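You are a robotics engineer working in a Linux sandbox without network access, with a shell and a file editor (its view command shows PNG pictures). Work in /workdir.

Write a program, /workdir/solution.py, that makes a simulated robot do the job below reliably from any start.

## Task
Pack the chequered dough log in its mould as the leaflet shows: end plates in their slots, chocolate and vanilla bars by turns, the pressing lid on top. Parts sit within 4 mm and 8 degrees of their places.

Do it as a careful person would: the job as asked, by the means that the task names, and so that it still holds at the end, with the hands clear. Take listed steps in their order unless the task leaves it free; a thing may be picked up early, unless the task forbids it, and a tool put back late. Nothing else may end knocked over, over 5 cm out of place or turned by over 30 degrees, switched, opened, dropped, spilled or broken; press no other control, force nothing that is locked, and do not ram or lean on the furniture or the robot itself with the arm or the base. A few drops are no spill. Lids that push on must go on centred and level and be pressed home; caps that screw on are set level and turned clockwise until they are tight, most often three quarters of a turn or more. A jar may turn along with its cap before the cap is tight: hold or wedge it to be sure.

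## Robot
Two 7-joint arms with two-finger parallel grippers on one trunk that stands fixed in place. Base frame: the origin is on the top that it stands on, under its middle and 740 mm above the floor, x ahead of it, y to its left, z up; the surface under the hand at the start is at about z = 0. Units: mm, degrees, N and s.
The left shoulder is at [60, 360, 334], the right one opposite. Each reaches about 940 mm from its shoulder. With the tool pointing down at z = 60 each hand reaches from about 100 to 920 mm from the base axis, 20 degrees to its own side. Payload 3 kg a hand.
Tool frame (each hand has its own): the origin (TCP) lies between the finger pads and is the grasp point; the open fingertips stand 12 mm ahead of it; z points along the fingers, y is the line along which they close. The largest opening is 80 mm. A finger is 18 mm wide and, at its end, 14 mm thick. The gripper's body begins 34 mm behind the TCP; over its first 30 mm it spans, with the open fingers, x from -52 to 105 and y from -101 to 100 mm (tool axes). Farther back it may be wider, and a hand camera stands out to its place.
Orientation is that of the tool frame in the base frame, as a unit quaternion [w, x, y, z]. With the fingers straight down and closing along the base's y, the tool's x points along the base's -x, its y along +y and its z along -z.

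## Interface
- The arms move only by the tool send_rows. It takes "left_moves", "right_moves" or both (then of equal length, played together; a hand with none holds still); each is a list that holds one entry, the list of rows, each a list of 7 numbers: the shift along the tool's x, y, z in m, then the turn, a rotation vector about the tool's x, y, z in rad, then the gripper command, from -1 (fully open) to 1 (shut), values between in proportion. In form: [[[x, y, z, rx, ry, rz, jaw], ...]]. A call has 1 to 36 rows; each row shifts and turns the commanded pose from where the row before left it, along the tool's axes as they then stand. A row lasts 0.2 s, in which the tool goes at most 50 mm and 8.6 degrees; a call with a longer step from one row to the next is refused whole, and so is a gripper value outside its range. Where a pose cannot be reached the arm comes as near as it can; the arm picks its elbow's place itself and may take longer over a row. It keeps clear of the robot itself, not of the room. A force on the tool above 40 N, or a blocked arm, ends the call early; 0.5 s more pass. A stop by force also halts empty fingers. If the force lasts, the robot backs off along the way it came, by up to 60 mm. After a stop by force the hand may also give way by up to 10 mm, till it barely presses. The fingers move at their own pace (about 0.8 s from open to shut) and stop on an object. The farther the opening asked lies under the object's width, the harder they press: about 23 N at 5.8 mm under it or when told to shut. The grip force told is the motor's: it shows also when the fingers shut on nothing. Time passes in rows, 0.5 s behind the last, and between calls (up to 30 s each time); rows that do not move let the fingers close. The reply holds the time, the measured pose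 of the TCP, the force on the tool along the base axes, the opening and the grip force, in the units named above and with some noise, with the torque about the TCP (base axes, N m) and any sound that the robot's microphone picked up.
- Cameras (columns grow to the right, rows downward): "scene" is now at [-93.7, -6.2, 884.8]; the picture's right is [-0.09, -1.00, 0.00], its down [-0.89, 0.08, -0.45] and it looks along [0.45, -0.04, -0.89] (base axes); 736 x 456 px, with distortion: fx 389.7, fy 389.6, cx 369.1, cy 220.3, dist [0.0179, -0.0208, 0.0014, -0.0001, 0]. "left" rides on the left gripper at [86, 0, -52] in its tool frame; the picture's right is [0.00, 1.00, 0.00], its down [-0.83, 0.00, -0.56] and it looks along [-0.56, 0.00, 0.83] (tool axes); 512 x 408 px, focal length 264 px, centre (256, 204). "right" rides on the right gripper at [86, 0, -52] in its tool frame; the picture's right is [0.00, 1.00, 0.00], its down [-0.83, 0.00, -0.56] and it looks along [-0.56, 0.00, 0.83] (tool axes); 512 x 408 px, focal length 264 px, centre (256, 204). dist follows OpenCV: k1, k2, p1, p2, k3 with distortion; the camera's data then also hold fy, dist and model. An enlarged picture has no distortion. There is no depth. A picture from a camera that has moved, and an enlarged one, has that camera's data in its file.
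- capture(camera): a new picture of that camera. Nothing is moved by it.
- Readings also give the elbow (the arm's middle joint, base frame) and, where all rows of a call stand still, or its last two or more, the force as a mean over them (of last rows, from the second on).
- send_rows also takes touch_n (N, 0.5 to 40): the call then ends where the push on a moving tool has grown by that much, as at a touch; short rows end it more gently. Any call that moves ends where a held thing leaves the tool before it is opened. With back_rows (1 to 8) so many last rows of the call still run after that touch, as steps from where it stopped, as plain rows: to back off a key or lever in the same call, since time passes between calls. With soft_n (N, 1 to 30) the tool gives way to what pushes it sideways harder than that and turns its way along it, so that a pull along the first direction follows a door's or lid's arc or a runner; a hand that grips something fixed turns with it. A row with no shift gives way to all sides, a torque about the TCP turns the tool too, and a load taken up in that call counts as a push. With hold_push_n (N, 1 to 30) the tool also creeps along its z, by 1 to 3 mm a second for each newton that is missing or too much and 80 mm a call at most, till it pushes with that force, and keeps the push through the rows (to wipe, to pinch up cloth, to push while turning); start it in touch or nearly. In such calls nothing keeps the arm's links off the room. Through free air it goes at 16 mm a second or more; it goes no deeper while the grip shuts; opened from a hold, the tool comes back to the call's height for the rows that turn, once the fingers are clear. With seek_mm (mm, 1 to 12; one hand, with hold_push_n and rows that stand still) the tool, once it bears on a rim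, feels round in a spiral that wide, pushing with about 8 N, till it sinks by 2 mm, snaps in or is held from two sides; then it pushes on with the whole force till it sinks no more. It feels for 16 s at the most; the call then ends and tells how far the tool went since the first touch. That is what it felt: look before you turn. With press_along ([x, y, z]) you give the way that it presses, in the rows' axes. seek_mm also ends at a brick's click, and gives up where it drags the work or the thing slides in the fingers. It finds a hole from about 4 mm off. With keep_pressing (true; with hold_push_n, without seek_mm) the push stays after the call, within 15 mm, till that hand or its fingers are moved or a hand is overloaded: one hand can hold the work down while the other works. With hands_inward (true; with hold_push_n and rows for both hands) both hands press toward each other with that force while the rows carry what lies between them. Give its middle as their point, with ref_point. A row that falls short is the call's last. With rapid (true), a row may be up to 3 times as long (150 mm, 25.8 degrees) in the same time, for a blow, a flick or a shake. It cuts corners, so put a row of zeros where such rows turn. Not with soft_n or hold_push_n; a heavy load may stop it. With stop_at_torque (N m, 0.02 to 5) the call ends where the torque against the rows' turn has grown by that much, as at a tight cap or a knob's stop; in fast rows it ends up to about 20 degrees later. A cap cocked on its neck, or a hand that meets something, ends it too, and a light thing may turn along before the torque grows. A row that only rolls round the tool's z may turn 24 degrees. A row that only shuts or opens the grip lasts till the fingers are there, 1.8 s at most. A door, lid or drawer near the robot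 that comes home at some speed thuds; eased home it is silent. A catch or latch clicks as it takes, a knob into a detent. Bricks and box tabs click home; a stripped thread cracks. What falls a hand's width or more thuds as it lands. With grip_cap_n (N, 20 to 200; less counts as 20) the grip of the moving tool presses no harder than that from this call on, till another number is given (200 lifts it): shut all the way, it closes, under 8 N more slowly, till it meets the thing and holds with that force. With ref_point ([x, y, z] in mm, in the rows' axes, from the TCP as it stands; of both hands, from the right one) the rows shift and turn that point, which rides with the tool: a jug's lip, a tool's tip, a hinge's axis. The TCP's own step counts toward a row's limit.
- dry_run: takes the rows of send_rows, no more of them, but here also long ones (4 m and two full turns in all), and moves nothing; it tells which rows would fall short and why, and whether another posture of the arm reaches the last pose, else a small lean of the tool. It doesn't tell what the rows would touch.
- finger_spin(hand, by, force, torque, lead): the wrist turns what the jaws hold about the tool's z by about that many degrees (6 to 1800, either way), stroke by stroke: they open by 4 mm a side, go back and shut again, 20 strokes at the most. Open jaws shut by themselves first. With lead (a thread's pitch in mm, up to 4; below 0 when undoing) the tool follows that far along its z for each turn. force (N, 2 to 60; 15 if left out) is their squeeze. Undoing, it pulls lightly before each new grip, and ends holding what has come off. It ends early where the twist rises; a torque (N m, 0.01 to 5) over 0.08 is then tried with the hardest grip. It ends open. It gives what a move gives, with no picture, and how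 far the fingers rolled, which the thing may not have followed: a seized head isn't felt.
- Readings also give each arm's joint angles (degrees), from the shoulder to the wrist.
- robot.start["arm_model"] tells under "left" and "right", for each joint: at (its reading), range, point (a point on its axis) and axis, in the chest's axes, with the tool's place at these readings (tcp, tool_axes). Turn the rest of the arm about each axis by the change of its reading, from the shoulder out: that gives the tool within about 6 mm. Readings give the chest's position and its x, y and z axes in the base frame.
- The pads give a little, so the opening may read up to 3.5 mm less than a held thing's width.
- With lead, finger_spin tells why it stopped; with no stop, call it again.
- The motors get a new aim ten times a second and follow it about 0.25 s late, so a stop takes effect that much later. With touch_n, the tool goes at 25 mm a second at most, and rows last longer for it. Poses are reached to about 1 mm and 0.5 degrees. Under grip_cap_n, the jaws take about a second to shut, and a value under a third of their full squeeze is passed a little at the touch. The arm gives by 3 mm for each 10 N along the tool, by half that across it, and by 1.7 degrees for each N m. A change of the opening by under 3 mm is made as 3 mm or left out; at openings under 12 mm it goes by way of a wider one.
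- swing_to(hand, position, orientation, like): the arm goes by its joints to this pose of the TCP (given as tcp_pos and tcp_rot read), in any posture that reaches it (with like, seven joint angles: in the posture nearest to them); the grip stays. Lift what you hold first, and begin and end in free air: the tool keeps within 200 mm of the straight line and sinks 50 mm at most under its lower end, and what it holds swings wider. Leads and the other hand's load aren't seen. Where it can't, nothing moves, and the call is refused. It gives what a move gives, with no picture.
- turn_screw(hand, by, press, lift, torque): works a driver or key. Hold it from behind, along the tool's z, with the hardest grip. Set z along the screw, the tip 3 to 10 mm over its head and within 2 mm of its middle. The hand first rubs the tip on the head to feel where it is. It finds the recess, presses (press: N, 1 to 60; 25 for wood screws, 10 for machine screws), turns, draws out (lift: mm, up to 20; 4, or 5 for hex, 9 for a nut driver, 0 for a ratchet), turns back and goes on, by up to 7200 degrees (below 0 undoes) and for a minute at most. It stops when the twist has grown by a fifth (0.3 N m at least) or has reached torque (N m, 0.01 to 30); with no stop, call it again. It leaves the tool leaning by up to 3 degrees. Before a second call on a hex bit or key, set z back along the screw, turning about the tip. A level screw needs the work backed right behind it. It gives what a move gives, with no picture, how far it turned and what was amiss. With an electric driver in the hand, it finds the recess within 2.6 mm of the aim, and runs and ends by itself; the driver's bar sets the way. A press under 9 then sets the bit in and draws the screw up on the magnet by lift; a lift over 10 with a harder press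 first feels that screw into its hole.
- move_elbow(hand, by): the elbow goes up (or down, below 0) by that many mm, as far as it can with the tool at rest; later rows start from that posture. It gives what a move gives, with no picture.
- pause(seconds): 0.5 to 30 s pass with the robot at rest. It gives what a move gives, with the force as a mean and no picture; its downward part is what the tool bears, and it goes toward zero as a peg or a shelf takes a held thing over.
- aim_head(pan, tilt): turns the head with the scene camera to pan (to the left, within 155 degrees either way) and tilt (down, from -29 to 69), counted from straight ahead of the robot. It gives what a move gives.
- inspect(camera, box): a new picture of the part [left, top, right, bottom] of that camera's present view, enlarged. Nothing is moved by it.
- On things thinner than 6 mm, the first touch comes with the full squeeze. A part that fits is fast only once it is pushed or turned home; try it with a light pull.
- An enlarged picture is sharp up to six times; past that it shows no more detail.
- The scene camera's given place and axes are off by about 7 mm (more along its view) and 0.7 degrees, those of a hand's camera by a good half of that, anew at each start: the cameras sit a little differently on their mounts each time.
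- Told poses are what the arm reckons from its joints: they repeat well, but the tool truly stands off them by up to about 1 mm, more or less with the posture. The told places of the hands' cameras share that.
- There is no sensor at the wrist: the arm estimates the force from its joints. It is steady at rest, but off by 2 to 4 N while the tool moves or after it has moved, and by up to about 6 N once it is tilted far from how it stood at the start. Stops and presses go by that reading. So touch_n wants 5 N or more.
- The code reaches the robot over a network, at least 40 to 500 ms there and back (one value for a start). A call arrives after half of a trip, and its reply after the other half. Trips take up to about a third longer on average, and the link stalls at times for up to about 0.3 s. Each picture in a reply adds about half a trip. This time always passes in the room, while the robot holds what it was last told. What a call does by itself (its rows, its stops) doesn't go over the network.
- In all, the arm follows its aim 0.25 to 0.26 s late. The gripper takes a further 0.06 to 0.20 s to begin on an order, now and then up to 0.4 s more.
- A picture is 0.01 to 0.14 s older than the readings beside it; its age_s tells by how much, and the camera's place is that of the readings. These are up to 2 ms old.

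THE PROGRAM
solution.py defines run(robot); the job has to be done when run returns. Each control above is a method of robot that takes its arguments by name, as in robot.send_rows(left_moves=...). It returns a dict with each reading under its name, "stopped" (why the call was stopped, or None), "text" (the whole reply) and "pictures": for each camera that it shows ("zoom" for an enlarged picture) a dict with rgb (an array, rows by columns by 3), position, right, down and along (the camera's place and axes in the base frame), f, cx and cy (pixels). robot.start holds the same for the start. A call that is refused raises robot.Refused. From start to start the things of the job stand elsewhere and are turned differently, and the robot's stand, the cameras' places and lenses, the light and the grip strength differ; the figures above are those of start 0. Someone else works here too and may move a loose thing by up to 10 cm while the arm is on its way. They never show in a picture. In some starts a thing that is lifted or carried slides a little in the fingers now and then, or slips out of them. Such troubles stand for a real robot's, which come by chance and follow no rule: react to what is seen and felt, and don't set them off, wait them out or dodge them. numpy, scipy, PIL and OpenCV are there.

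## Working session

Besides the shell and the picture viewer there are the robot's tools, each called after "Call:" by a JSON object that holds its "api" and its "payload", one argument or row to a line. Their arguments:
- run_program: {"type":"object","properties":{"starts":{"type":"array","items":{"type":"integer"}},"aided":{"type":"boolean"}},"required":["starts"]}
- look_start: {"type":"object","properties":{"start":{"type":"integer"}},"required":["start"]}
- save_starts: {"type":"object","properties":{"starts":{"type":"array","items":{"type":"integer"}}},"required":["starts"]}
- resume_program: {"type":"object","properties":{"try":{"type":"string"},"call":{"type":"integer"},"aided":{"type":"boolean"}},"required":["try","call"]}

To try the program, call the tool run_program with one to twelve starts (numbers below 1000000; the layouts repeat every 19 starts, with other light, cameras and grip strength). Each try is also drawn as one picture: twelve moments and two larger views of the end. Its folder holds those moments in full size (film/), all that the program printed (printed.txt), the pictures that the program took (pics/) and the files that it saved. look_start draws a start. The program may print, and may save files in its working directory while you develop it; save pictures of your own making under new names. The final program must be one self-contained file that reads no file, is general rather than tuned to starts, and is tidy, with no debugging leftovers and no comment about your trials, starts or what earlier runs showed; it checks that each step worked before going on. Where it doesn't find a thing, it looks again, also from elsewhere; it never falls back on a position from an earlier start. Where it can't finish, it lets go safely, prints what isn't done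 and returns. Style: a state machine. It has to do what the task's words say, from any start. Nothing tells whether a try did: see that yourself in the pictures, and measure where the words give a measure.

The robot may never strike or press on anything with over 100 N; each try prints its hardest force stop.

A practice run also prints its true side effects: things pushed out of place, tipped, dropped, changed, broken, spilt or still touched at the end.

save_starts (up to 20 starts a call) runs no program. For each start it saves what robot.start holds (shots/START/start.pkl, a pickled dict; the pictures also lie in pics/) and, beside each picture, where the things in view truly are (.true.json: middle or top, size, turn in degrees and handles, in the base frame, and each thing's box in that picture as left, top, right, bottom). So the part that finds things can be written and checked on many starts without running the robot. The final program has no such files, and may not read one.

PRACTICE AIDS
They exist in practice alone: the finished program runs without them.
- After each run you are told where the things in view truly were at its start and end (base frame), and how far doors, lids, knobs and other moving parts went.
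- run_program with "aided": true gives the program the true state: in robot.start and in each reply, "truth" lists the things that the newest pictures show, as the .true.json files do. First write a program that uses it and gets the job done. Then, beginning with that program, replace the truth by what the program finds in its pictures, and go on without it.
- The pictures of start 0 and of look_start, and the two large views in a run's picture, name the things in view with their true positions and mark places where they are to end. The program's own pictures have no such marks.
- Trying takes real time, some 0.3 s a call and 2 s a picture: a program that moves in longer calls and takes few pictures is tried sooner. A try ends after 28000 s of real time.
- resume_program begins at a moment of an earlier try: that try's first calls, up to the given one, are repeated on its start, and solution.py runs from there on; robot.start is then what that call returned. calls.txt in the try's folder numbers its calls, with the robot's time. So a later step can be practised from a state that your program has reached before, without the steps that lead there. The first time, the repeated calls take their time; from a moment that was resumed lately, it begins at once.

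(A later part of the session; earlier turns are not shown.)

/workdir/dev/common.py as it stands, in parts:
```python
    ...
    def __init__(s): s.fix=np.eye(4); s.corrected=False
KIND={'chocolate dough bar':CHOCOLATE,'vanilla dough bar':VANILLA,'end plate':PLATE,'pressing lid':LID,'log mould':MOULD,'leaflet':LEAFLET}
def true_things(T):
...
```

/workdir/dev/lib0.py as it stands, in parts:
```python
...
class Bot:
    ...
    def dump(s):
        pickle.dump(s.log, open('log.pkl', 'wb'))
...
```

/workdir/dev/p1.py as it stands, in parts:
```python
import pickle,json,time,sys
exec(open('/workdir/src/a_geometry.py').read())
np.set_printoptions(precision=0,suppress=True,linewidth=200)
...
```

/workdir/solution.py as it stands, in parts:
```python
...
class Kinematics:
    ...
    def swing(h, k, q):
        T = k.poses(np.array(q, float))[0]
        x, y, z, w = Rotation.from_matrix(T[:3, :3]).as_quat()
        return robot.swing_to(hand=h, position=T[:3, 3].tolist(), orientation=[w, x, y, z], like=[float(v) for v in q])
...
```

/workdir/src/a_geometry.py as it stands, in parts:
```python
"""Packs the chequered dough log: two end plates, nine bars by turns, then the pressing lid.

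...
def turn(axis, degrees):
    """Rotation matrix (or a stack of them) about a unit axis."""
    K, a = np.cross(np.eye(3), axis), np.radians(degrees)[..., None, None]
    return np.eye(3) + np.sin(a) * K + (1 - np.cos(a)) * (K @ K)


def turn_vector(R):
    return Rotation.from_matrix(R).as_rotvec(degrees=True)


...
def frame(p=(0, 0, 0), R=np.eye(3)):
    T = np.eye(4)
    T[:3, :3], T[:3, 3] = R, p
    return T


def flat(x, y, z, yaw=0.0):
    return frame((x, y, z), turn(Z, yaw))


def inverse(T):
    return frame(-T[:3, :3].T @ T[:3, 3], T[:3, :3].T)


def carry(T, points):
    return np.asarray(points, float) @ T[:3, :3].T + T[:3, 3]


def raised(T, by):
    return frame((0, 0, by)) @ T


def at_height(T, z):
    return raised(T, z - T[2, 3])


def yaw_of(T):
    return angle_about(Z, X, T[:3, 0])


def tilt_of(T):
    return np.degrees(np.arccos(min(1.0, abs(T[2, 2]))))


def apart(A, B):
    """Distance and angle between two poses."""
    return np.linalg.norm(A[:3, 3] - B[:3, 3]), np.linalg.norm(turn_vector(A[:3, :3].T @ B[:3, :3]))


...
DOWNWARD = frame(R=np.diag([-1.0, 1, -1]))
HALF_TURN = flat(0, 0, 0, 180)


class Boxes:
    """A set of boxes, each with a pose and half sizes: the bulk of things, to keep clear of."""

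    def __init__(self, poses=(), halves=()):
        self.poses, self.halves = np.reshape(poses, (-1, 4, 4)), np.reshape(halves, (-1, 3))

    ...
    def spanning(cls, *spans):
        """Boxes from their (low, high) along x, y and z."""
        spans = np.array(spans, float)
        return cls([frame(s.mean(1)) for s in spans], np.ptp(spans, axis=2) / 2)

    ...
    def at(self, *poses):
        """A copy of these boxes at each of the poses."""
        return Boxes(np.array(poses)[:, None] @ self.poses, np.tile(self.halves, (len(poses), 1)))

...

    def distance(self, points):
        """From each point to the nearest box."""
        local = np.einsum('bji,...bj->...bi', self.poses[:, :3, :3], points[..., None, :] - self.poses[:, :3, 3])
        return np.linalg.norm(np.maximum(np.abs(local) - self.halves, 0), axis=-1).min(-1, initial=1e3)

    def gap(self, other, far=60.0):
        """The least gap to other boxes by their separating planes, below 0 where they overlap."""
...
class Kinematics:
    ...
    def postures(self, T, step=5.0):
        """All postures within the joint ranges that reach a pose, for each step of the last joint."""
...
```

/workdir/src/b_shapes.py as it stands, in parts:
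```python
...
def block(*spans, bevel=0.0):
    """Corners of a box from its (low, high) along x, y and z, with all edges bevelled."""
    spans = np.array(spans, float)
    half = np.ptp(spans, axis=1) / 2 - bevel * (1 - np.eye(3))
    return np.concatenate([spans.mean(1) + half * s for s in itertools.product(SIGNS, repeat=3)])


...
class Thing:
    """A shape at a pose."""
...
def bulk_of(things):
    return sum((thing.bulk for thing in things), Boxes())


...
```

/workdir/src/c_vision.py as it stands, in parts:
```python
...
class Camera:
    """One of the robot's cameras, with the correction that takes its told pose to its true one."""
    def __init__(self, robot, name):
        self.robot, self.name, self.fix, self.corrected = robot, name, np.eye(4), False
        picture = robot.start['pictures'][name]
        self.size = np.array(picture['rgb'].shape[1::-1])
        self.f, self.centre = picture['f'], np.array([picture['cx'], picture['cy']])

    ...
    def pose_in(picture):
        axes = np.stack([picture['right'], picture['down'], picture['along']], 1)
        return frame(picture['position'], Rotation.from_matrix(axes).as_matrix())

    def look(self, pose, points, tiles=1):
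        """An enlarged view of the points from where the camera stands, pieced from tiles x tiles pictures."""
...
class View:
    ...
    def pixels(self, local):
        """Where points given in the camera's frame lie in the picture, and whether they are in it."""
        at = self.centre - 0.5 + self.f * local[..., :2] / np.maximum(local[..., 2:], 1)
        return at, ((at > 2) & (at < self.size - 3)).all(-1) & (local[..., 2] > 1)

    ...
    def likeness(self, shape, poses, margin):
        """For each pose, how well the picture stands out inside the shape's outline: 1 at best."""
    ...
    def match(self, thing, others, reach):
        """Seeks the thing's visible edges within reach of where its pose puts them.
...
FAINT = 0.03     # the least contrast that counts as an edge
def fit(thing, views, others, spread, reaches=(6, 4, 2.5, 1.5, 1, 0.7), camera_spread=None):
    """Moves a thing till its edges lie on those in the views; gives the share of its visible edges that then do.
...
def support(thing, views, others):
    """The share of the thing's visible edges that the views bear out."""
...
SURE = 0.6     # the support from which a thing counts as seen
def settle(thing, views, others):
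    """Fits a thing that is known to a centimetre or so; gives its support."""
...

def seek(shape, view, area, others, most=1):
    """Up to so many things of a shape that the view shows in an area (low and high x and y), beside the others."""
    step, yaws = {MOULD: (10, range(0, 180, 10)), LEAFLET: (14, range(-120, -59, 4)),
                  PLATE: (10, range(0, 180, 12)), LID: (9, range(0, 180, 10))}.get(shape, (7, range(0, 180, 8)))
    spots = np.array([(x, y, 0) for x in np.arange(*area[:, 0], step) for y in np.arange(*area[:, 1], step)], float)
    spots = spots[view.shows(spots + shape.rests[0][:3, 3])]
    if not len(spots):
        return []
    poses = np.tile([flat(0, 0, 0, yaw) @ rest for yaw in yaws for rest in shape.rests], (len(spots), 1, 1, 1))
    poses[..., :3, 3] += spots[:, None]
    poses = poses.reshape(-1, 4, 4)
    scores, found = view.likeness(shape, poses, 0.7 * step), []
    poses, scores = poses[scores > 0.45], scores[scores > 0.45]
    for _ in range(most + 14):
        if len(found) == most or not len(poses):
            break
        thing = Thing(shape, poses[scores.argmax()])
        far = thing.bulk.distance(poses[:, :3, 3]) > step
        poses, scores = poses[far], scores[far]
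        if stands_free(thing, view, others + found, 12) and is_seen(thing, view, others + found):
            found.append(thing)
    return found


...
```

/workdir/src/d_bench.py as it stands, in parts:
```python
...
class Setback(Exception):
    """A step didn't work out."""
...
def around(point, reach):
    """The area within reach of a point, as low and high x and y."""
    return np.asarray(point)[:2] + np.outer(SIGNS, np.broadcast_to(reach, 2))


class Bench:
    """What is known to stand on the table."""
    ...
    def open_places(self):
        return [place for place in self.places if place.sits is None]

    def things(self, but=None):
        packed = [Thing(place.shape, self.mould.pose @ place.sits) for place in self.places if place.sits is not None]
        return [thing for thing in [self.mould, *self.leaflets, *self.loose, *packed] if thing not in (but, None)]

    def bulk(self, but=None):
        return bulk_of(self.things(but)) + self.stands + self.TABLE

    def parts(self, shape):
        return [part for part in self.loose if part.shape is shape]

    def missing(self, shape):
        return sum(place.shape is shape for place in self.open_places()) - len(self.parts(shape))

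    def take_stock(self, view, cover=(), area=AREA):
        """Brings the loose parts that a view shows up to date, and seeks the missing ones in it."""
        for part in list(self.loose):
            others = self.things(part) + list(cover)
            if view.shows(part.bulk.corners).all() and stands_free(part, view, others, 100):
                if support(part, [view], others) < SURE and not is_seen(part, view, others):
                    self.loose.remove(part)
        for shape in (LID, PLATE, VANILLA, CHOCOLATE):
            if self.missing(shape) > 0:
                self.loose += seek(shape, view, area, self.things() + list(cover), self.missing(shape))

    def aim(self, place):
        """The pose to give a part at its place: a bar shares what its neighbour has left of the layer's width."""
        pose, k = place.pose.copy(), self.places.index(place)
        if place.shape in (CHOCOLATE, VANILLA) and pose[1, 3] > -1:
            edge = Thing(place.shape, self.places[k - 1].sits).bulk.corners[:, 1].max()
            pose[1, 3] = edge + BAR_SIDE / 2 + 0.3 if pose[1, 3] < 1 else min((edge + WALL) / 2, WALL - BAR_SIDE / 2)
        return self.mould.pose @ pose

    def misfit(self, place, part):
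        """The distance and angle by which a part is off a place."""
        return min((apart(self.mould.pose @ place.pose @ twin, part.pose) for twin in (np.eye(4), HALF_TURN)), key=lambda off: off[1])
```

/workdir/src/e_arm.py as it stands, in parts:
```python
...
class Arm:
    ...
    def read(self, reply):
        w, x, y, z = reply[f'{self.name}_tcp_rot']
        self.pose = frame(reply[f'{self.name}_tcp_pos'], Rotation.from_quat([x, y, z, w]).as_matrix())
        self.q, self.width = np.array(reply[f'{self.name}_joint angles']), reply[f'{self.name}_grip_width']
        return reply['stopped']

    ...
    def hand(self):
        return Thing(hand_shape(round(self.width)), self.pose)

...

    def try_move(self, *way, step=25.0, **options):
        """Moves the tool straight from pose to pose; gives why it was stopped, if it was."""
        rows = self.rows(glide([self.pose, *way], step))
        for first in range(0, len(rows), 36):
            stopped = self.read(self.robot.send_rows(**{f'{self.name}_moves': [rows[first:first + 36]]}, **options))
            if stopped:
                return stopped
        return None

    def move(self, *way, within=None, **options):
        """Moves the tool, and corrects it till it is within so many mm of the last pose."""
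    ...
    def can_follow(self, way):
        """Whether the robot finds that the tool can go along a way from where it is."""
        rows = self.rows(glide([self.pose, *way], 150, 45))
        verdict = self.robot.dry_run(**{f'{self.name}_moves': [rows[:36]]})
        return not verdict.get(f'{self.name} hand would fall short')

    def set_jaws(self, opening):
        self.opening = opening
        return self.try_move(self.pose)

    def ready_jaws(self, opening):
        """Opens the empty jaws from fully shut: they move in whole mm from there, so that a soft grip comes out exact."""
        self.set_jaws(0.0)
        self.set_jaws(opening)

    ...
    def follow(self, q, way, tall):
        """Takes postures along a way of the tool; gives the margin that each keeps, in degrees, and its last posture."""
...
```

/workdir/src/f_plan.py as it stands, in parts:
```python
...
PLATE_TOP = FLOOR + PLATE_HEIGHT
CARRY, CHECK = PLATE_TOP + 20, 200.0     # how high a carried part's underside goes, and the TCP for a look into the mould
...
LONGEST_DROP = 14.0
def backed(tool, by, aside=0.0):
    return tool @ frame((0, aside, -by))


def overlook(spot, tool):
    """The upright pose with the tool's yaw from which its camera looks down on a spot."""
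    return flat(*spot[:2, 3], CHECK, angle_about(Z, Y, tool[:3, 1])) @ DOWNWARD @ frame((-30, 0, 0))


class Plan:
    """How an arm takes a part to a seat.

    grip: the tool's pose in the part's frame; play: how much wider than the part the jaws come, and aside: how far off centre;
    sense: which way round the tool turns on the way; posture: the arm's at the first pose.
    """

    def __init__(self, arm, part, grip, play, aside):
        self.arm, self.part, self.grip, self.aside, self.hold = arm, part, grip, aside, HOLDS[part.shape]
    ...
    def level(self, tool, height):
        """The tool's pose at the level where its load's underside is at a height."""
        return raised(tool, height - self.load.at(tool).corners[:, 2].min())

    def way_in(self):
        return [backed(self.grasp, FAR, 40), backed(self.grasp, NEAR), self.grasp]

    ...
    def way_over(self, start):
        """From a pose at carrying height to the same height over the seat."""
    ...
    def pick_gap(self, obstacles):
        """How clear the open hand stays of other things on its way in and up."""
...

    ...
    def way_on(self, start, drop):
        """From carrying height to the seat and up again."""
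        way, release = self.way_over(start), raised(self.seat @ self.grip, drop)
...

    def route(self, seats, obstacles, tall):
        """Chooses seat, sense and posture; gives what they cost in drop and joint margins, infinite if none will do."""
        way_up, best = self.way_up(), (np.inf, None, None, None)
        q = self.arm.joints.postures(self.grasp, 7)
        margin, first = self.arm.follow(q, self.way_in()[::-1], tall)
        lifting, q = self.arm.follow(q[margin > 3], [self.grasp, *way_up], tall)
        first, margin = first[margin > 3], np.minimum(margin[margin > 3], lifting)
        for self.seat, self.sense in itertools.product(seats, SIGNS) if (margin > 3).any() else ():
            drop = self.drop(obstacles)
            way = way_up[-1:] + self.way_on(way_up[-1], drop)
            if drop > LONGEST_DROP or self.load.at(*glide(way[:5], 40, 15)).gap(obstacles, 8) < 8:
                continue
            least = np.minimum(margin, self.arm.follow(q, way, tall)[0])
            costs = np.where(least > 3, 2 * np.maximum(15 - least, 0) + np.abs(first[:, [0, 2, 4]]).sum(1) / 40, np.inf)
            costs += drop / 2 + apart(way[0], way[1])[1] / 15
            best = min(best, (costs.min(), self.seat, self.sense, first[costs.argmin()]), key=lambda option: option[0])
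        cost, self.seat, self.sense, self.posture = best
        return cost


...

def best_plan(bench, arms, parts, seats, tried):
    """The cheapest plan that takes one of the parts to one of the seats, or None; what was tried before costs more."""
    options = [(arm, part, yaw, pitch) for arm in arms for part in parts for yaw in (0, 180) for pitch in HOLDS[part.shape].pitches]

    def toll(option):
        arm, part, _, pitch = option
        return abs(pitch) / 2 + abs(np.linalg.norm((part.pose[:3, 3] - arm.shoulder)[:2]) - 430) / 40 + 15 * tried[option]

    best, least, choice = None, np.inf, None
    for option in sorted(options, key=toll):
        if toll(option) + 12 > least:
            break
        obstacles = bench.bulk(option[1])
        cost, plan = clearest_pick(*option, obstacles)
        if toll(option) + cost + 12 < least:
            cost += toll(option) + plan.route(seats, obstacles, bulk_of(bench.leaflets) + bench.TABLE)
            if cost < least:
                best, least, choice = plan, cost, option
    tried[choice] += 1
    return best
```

View /workdir/dev/a.png

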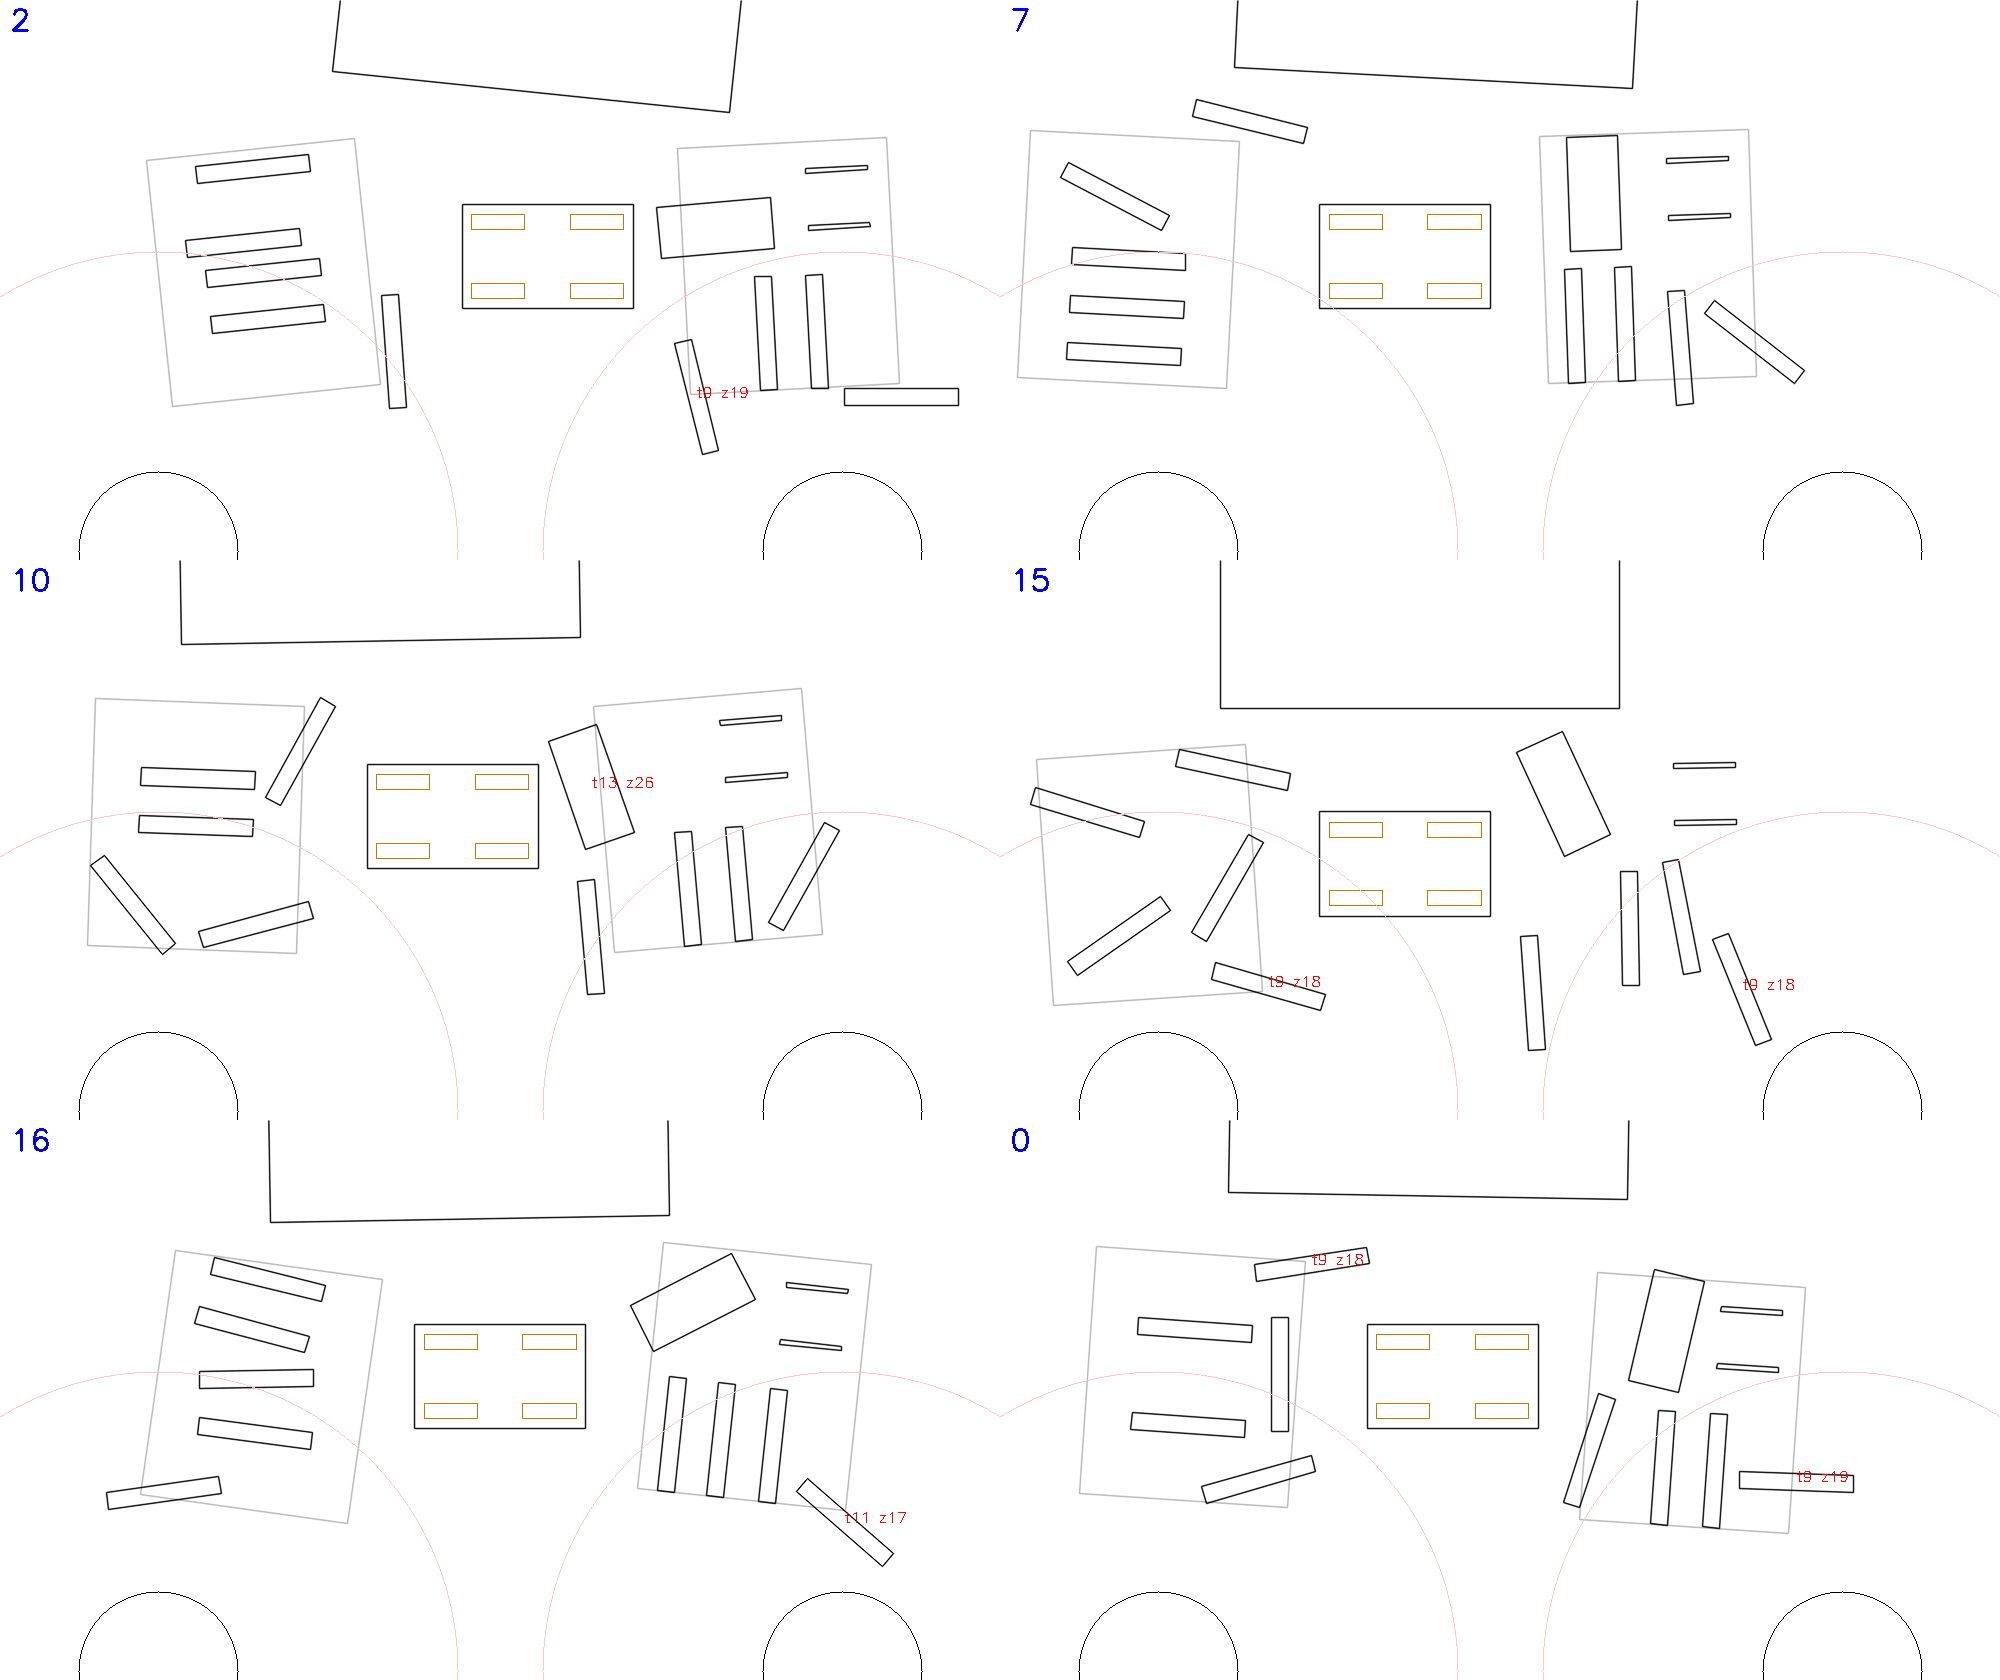

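```bash
cd /workdir && cat > src/g_job.py <<'E'


# ---------------------------------------------------------------- the job

class Job:
    """The state machine: each state is a method that does one step, checks it and gives the next state."""

    MOST_SETBACKS, MOST_ATTEMPTS = 20, 10     # in all, and for one place

    def __init__(self, robot):
        self.robot, self.bench = robot, Bench()
        self.arms, self.scene = [Arm(robot, 'right'), Arm(robot, 'left')], Camera(robot, 'scene')
        self.place = self.plan = self.holding = None
        self.tried = collections.Counter()

    def run(self):
        state, setbacks = self.get_bearings, 0
        while state:
            try:
                state = state()
            except (Setback, self.robot.Refused) as trouble:
                print(f'setback in {state.__name__}: {trouble}')
                setbacks += 1
                state = None if state == self.finish else self.recover if setbacks < self.MOST_SETBACKS else self.finish
        left = [place.name for place in self.bench.open_places()]
        print('not done: ' + ', '.join(left) if left else 'the log is packed')

    # ---- getting about and looking

    def park(self, but=None):
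        for arm in self.arms:
            if arm is not but:
                arm.swing(Arm.PARK, self.bench.bulk())

    def stand(self, arm, *way):
        """Swings an arm to the first pose of a way, in a posture from which it can follow the rest."""
        q = arm.joints.postures(way[0])
        margin = arm.follow(q, list(way), self.bench.tall())[0]
        if not (margin > 3).any():
            raise Setback(f'the {arm.name} arm cannot get there')
        self.park(but=arm)
        arm.swing(q[np.argmin(posture_costs(q, margin))], self.bench.bulk())

    def scene_view(self, pan=0.0):
        self.park()
        self.robot.aim_head(pan=pan, tilt=62.0)
        pose = Camera.pose_in(self.robot.capture(camera='scene')['pictures']['scene'])
        return self.scene.look(pose, block(*Bench.AREA.T, (0, 100)), tiles=2)

    def lookouts(self):
        """Views of the bench from one standpoint after another, each with what is known to be in its way."""
        yield self.scene_view(), []
        for x, y, yaw in ((360, 200, 90), (330, 330, 0), (400, 200, -90)):
            for arm in self.arms:
                side = np.sign(arm.shoulder[1])
                self.stand(arm, flat(x, side * y, 330, side * yaw) @ DOWNWARD)
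                yield arm.look(carry(arm.pose, block((-500, 100), (-400, 400), (330, 331))), tiles=2), [arm.hand]

    def calibrate(self, arm):
        """Finds the mould and the correction of an arm's camera from three sides of the mould."""
        mould, views = self.bench.mould, []
        way = [flat(*mould.pose[:2, 3], height, yaw) @ DOWNWARD for height, yaw in ((220, -80), (160, 0), (170, 80))]
        self.stand(arm, *way)
        for pose in way:
            arm.move(pose, step=35)
            views.append(arm.look(mould.bulk.corners))
        settle(mould, views, [])
        mould.pose = at_height(mould.pose, 0)
        if correct_camera(mould, views, (10, 10, 0.001, 0.001, 0.001, 3)) < 0.7:
            raise Setback(f'the {arm.name} camera does not show the mould where it was')

    def see_part(self, part, views, cover):
        """Fits a loose part anew; tells whether it is still where the plan took it to be."""
        expected = part.pose
        if settle(part, views, self.bench.things(part) + cover) < SURE:
            self.bench.loose.remove(part)
            return False
        distance, angle = apart(expected, part.pose)
        return distance < 15 and angle < 15

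    def see_held(self, view):
        """Finds how the part sits in the fingers."""
        plan = self.plan
        plan.part.pose = plan.arm.pose @ inverse(plan.grip)
        if settle_held(plan.part, view, plan.arm.hand) < SURE:
            self.holding = None
            raise Setback(f'the {plan.part.shape.name} is not in the fingers')
        plan.grip = inverse(plan.part.pose) @ plan.arm.pose

    def see_mould(self, view, cover):
        """Fits the mould anew, and with it the seat that the plan aims for."""
        mould = self.bench.mould
        known, others = mould.pose, self.bench.things(mould) + cover
        mould.pose = flat(*known[:2, 3], 0, yaw_of(known))
        if fit(mould, [view], others, (3, 3, 0.7, 0.01, 0.01, 1), (3, 2, 1.2, 0.8)) < SURE:
            found = seek(MOULD, view, around(known[:3, 3], 120), cover)
            if not found:
                mould.pose = known
                raise Setback('the mould is not where it was')
            mould.pose = nearest_twin(found[0].pose, known)
        self.plan.seat = nearest_twin(self.bench.aim(self.place), self.plan.seat)

    # ---- the states

    def get_bearings(self):
        """Finds the mould and the leaflets, and corrects the cameras on the mould."""
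        bench = self.bench
        for view, cover in self.lookouts():
            found = seek(MOULD, view, np.array([[200, -400], [560, 400]]), cover)
            bench.leaflets += seek(LEAFLET, view, np.array([[380, -500], [720, 500]]), found + bench.leaflets + cover, 1 - len(bench.leaflets))
            if found:
                break
        else:
            return self.finish
        bench.mould = found[0] if bench.mould is None else Thing(MOULD, nearest_twin(found[0].pose, bench.mould.pose))
        for arm in self.arms:
            self.calibrate(arm)
        correct_camera(bench.mould, [view], np.full(6, 0.001)) if view.camera is self.scene else None
        for leaflet in bench.leaflets:
            settle(leaflet, [view], [bench.mould])
        bench.take_stock(view, cover)
        return self.search if bench.lacks() else self.choose

    def search(self):
        """Looks from one place after another till all parts that are still to be packed are known."""
        for view, cover in self.lookouts():
            self.bench.take_stock(view, cover)
            if not self.bench.lacks():
                break
        return self.choose

    def choose(self):
        """Plans the next step of the leaflet."""
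        bench = self.bench
        if not bench.open_places():
            return self.finish
        self.place = place = bench.open_places()[0]
        self.tried[place] += 1
        if self.tried[place] > self.MOST_ATTEMPTS:
            return self.finish
        if not bench.parts(place.shape):
            return self.search
        parts = [part for part in bench.parts(place.shape) if bench.in_mould(part)] or bench.parts(place.shape)
        seat = bench.aim(place)
        self.plan = best_plan(bench, self.arms, parts, [seat, seat @ HALF_TURN], self.tried)
        return self.approach if self.plan else self.search

    def approach(self):
        """Brings the open hand near the part, and looks at it from afar and from near."""
        bench, plan = self.bench, self.plan
        arm, part = plan.arm, plan.part
        self.park(but=arm)
        arm.swing(plan.posture, bench.bulk())
        arm.ready_jaws(plan.opening)
        area = around(part.pose[:3, 3], 130)
        far = arm.look(block(*area.T, (0, 60)))
        in_place = self.see_part(part, [far], [arm.hand])
        bench.take_stock(far, [arm.hand], area)
        if not in_place or part not in bench.loose or plan.pick_gap(bench.bulk(part)) < 0:
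            return self.choose if bench.parts(part.shape) else self.search
        if not arm.can_follow(plan.way_ahead(bench.bulk(part))):
            raise Setback(f'the {arm.name} arm could not follow the way planned')
        arm.move(plan.way_in()[1], step=30)
        near = arm.look(part.bulk.grown(15).corners)
        if not self.see_part(part, [near, far], [arm.hand]) or support(part, [near], bench.things(part) + [arm.hand]) < SURE:
            raise Setback(f'the {part.shape.name} is no longer where it was')
        return self.grasp

    def grasp(self):
        """Takes the part and lifts it."""
        bench, plan = self.bench, self.plan
        arm, part = plan.arm, plan.part
        arm.move(backed(plan.grasp, 25), within=1.0)
        arm.move(plan.grasp, within=0.9, touch_n=12)
        way_up, self.holding = plan.way_up(), part.pose
        bench.take(part)
        arm.set_jaws(plan.hold.shut)
        arm.move(way_up[0], step=8)
        arm.move(way_up[1], step=20)
        self.see_held(arm.look(part.shape.bulk.grown(15).at(arm.pose @ inverse(plan.grip)).corners))
        return self.bring

    def bring(self):
        """Carries the part to just over the mould, and lines it up there by sight."""
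        plan = self.plan
        arm, part = plan.arm, plan.part
        arm.move(*plan.way_over(arm.pose), step=22)
        height = 6 + (RIM if part.shape is PLATE else PLATE_TOP)
        for _ in range(3):
            arm.move(plan.level(plan.seat @ plan.grip, height), within=0.8, step=12)
            part.pose = arm.pose @ inverse(plan.grip)
            view = arm.look(bulk_of([part, self.bench.mould]).corners)
            self.see_held(view)
            self.see_mould(view, [part, arm.hand])
            if max(apart(arm.pose, at_height(plan.seat @ plan.grip, arm.pose[2, 3]))) < 2.5:
                return self.lower
        raise Setback(f'the {part.shape.name} does not keep still in the fingers')

    def lower(self):
        """Lowers the part to its seat and lets go."""
        bench, plan = self.bench, self.plan
        arm, drop = plan.arm, plan.drop(bench.bulk())
        if drop > LONGEST_DROP:
            raise Setback(f'the {plan.part.shape.name} has slid too far in the fingers')
        release = raised(plan.seat @ plan.grip, drop)
        off_wall = frame(-0.06 * self.place.pose[1, 3] * bench.mould.pose[:3, 1])
        arm.move(at_height(off_wall @ release, arm.pose[2, 3]), within=0.4)
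        arm.move(raised(off_wall @ release, 13), touch_n=8)
        arm.move(raised(release, 13), within=0.4)
        arm.move(release, touch_n=8)
        self.let_go(arm)
        return self.check

    def let_go(self, arm):
        arm.set_jaws(self.plan.hold.loose)
        self.holding = None
        arm.move(raised(arm.pose, 25), step=10)
        arm.move(at_height(arm.pose, max(arm.pose[2, 3], PLATE_TOP + 50)))

    def check(self):
        """Looks whether the part sits in its place."""
        bench, place, plan = self.bench, self.place, self.plan
        arm, part = plan.arm, plan.part
        arm.move(overlook(bench.mould.pose, arm.pose))
        view = arm.look(bench.mould.bulk.corners)
        part.pose = plan.seat
        self.see_mould(view, [part, arm.hand])
        part.pose = plan.seat
        share = fit(part, [view], bench.things() + [arm.hand], (2, 2, 2, 2, 2, 2), (2.5, 1.5, 1, 0.7))
        distance, angle = bench.misfit(place, part)
        if share < 0.5 or distance > 3.2 or angle > 5:
            raise Setback(f'{place.name} does not sit right')
        place.sits = inverse(bench.mould.pose) @ part.pose
        return self.choose

    def recover(self):
        """Puts back what is still held, and gets the hand clear for a new look."""
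        if self.plan:
            arm = self.plan.arm
            arm.move(at_height(arm.pose, max(arm.pose[2, 3], CHECK)), step=12)
        return self.search if all(arm.camera.corrected for arm in self.arms) else self.get_bearings

    def finish(self):
        self.park()


def run(robot):
    Job(robot).run()
E
python - <<'E'
def sub(f,*pairs):
    s=open(f).read()
    for a,b in pairs:
        assert a in s,(f,a); s=s.replace(a,b)
    open(f,'w').write(s)
sub('src/a_geometry.py',('''    def distance(self, points):''','''    def grown(self, by):
        return Boxes(self.poses, self.halves + by)

    def distance(self, points):'''),('''HALF_TURN = flat(0, 0, 0, 180)
''','''HALF_TURN = flat(0, 0, 0, 180)


def nearest_twin(pose, to):
    """Of a pose and the same turned end for end, the one that is turned more like another."""
    return min(pose, pose @ HALF_TURN, key=lambda twin: apart(twin, to)[1])
'''))
sub('src/c_vision.py',('''def seek(shape''','''def settle_held(part, view, hand):
    """Fits a part that is held, and may have slid or swung between the fingers; gives its support."""
    first, spread, reaches = part.pose, (3, 0.5, 2, 0.7, 3, 0.7), (3, 2, 1.2, 0.8, 0.6)
    share, best = fit(part, [view], [hand], spread, reaches), part.pose
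    if share < 0.85:
        pivot = frame(carry(inverse(first), hand.pose[:3, 3]))
        poses = first @ pivot @ np.array([frame(R=turn(Y, pitch)) @ frame((x, 0, z)) for pitch in range(-60, 61, 3)
                                          for x in range(-30, 31, 2) for z in range(-8, 3, 2)]) @ inverse(pivot)
        part.pose = poses[view.likeness(part.shape, poses, 2).argmax()]
        again = fit(part, [view], [hand], spread, reaches)
        share, part.pose = (again, part.pose) if again > share + 0.08 else (share, best)
    return share


def correct_camera(mould, views, spread):
    """Finds the correction of the views' camera on the mould; gives the mould's support."""
    share = fit(mould, views, [], spread, (14, 10, 7, 5, 3.5, 2.5, 1.5, 1, 0.7, 0.7), camera_spread=(5, 5, 5, 0.5, 0.5, 0.5))
    views[0].camera.corrected = share > SURE
    return share


def seek(shape'''),("    if not len(spots):","    if most < 1 or not len(spots):"))
sub('src/d_bench.py',('''    def parts(self, shape):''','''    def tall(self):
        """What the arms' links could meet."""
        return bulk_of(self.leaflets) + self.TABLE

    def lacks(self):
        return len(self.loose) < len(self.open_places())

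    def in_mould(self, part):
        return part.bulk.gap(Boxes.spanning(((-SLOT, SLOT), (-WALL, WALL), (FLOOR, 200))).at(self.mould.pose)) < 0

    def take(self, part):
        """Notes that a part is picked up; an end plate leaves its stand behind."""
        self.loose.remove(part)
        if part.shape is PLATE and tilt_of(part.pose) < 10 and not self.in_mould(part):
            self.stands += Boxes.spanning(((-40, 40), (-10, 10), (-PLATE_HEIGHT / 2, 14 - PLATE_HEIGHT / 2))).at(part.pose)

    def parts(self, shape):'''),("""        return min((apart(self.mould.pose @ place.pose @ twin, part.pose) for twin in (np.eye(4), HALF_TURN)), key=lambda off: off[1])""",
"""        return apart(nearest_twin(self.mould.pose @ place.pose, part.pose), part.pose)"""),
("""            if self.missing(shape) > 0:
                self.loose +=""","""            self.loose +="""))
sub('src/f_plan.py',("bulk_of(bench.leaflets) + bench.TABLE","bench.tall()"),
("""            costs = np.where(least > 3, 2 * np.maximum(15 - least, 0) + np.abs(first[:, [0, 2, 4]]).sum(1) / 40, np.inf)
            costs += drop / 2 + apart(way[0], way[1])[1] / 15
""","""            costs = posture_costs(first, least) + drop / 2 + apart(way[0], way[1])[1] / 15
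"""),("""class Plan:""","""def posture_costs(q, margin):
    \"\"\"What postures cost for being twisted and for the small margin that they keep on a way.\"\"\"
    return np.where(margin > 3, 2 * np.maximum(15 - margin, 0) + np.abs(q[:, [0, 2, 4]]).sum(1) / 40, np.inf)


class Plan:"""),("""    def route(""","""    def way_ahead(self, obstacles):
        \"\"\"All that follows the first look at the part.\"\"\"
        way_up = self.way_up()
        return self.way_in()[1:] + way_up + self.way_on(way_up[-1], self.drop(obstacles))

    def route("""))
E
cat > dev/debug.py <<'E'


# ======== development only
import time, pickle, traceback
np.set_printoptions(precision=1, suppress=True, linewidth=200)
LOG = open('log.txt', 'w'); DBG = {'truth': None, 'n': 0, 'clock': 0, 'fits': []}
def log(*a): print(*a, file=LOG, flush=True)
def six(T): return np.array([*T[:3, 3], *turn_vector(T[:3, :3])])
KIND = {'chocolate dough bar': CHOCOLATE, 'vanilla dough bar': VANILLA, 'end plate': PLATE, 'pressing lid': LID, 'log mould': MOULD}
def err(t):
    c = [q for q in DBG['truth'] or [] if KIND.get(q['name']) is t.shape]
    if not c: return ''
    q = min(c, key=lambda q: np.linalg.norm(np.array(q['centre']) - t.pose[:3, 3]))
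    return f"err {t.pose[:3,3] - q['centre'] + (0, 0, 43 * (t.shape is MOULD))} {(yaw_of(t.pose) - q['yaw'] + 90) % 180 - 90:.1f} tilt {tilt_of(t.pose):.1f}/{q['tilt']}"
class Spy:
    def __init__(s, r): s.r = r; s.start = r.start; s.Refused = r.Refused
    def __getattr__(s, name):
        def call(**kw):
            r = getattr(s.r, name)(**kw); DBG['n'] += 1
            DBG['clock'] = r.get('clock', DBG['clock'])
            if 'truth' in r and r.get('pictures'): DBG['truth'] = r['truth']
            DBG['last'] = r if 'clock' in r else DBG.get('last')
            if r.get('stopped'): log('   STOPPED', name, r['stopped'])
            if name == 'dry_run': log('   dry', r['text'][:200])
            return r
        return call
def wrap(owner, name, after):
    f = getattr(owner, name) if owner else globals()[name]
    def g(*a, **k):
        r = f(*a, **k); after(r, *a, **k); return r
    g.__name__ = name
    setattr(owner, name, g) if owner else globals().__setitem__(name, g)
def after_move(r, arm, *way, **k):
    L = DBG['last']; e = arm.pose @ inverse(way[-1])
    log(f"   #{DBG['n']} {arm.name[0]} to {way[-1][:3,3]} off {arm.pose[:3,3] - way[-1][:3,3]} {turn_vector(e[:3,:3])} F {L[arm.name + '_wrist_force']} w {arm.width} {L[arm.name + '_grasp_force']}")
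wrap(Arm, 'try_move', after_move)
wrap(Arm, 'swing', lambda r, arm, goal, o: np.abs(goal - Arm.PARK).max() > 1 and log(f"   #{DBG['n']} swing {arm.name} {goal.round()} off {np.abs(arm.q - goal).max():.1f}"))
def drawn(view, t, others):
    im = view.__dict__.setdefault('im', np.clip(view.rgb - 8, 0, 255).astype('u1')[:, :, ::-1].copy())
    P, N, off, c, g = view.match(t, others, 1.0)
    for q, k in zip(view.pixels(carry(inverse(view.pose), P))[0], (c > FAINT) & (np.abs(off) < .3 + .6 * g)):
        cv2.circle(im, (int(q[0] * 16), int(q[1] * 16)), 14, (0, 255, 0) if k else (0, 0, 255), -1, cv2.LINE_AA, shift=4)
    cv2.imwrite(f'v{view.n:03d}.jpg', im)
wrap(View, '__init__', lambda r, v, *a: setattr(v, 'n', DBG['n']))
DEPTH = [0]
def traced(name, views_of, others_of):
    f = globals()[name]
    def g(t, *a, **k):
        DEPTH[0] += 1; first = t.pose
        try: r = f(t, *a, **k)
        finally: DEPTH[0] -= 1
        if not DEPTH[0]:
            v = views_of(a)[0]; drawn(v, t, others_of(a))
            log(f"   v{v.n} {name} {t.shape.name} {r:.2f} at {t.pose[:3,3]} moved {six(inverse(first) @ t.pose)} {err(t)}", six(v.camera.fix).round(2) if name == 'correct_camera' else '')
            DBG['fits'].append((v.n, name, t.shape.name, first, t.pose, v.camera.fix, [(o.shape.name, o.pose) for o in others_of(a)]))
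        return r
    globals()[name] = g
traced('fit', lambda a: a[0], lambda a: a[1]); traced('settle', lambda a: a[0], lambda a: a[1])
traced('settle_held', lambda a: [a[0]], lambda a: [a[1]]); traced('correct_camera', lambda a: a[0], lambda a: [])
wrap(None, 'best_plan', lambda p, *a: log('   plan', p and (p.arm.name, p.part.pose[:3, 3], six(p.grip @ DOWNWARD), p.opening, p.aside)))
def state(name):
    f = getattr(Job, name)
    def g(self):
        log(f"{name} #{DBG['n']} t={DBG['clock']:.0f} cpu={time.process_time():.0f}", self.place and self.place.name)
        try: return f(self)
        except Exception as e: log('  !!', repr(e)); raise
    g.__name__ = name; setattr(Job, name, g)
for n in ('get_bearings', 'search', 'choose', 'approach', 'grasp', 'bring', 'lower', 'check', 'recover', 'finish', 'nudge', 'put_back'):
    if hasattr(Job, n): state(n)
def run(robot):
    job = Job(Spy(robot))
    try: job.run()
    except Exception: log(traceback.format_exc()); print(traceback.format_exc()[-600:])
    pickle.dump(DBG['fits'], open('fits.pkl', 'wb'))
E
cat > build.sh <<'E'
cd /workdir; if [ "$1" = final ]; then cat src/*.py > solution.py; else cat src/*.py dev/debug.py > solution.py; fi; python -m py_compile solution.py && wc -l solution.py
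E
sh build.sh
```

```text
1306 solution.py
```

Call:
{"api": "run_program", "payload": {
  "starts": [4],
  "aided": true
}}

```text
start 4: the program ran to its end; ended at 780 s after 433 calls; force stops 0; side effects: none; picture: runs/017_start4/film.png
truly, at the start (base frame, mm): chocolate dough bar middle [223.0, 182.0, 18.0], turned 91.0 degrees; vanilla dough bar middle [253.0, -107.0, 19.0], turned 172.0 degrees; chocolate dough bar middle [285.0, 294.0, 19.0], turned -121.0 degrees; vanilla dough bar middle [281.0, -175.0, 19.0], turned 6.0 degrees; chocolate dough bar middle [350.0, 306.0, 19.0], turned -89.0 degrees; vanilla dough bar middle [286.0, -229.0, 19.0], turned 6.0 degrees; chocolate dough bar middle [392.0, 227.0, 19.0], turned 94.0 degrees; vanilla dough bar middle [228.0, -329.0, 17.0], turned -138.0 degrees; chocolate dough bar middle [485.0, 327.0, 18.0], turned -131.0 degrees; end plate middle [398.0, -246.0, 51.0], turned -84.0 degrees; end plate middle [458.0, -240.0, 51.0], turned -84.0 degrees; pressing lid middle [416.0, -134.0, 28.0], turned 6.0 degrees; leaflet middle [646.0, 25.0, 133.0], turned -92.0 degrees; mould parts board middle [353.0, -195.0, 12.0], turned -84.0 degrees; log mould middle [370.0, 50.0, 43.0], turned -90.0 degrees; dough bar board middle [350.0, 306.0, 5.0], turned -89.0 degrees
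truly, at the end (base frame, mm): chocolate dough bar middle [223.0, 182.0, 18.0], turned 91.0 degrees; vanilla dough bar middle [253.0, -107.0, 19.0], turned 172.0 degrees; chocolate dough bar middle [285.0, 294.0, 19.0], turned -121.0 degrees; vanilla dough bar middle [281.0, -175.0, 19.0], turned 6.0 degrees; chocolate dough bar middle [350.0, 306.0, 19.0], turned -89.0 degrees; vanilla dough bar middle [286.0, -229.0, 19.0], turned 6.0 degrees; chocolate dough bar middle [392.0, 227.0, 19.0], turned 94.0 degrees; vanilla dough bar middle [228.0, -329.0, 17.0], turned -138.0 degrees; chocolate dough bar middle [485.0, 327.0, 18.0], turned -131.0 degrees; end plate middle [369.0, -15.0, 61.0], turned 0.0 degrees; end plate middle [281.0, -402.0, 3.0], turned 7.0 degrees; pressing lid middle [416.0, -134.0, 28.0], turned 6.0 degrees
setback in lower: stopped in row 1 (right hand): the force on the tool changed by as much as was asked; the commanded pose now lies on the row's line, as far along as the tool got
setback in search: it found no way there; nothing moved
not done: end plate 2, bar 1 of layer 1, bar 2 of layer 1, bar 3 of layer 1, bar 1 of layer 2, bar 2 of layer 2, bar 3 of layer 2, bar 1 of layer 3, bar 2 of layer 3, bar 3 of layer 3, pressing lid
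```

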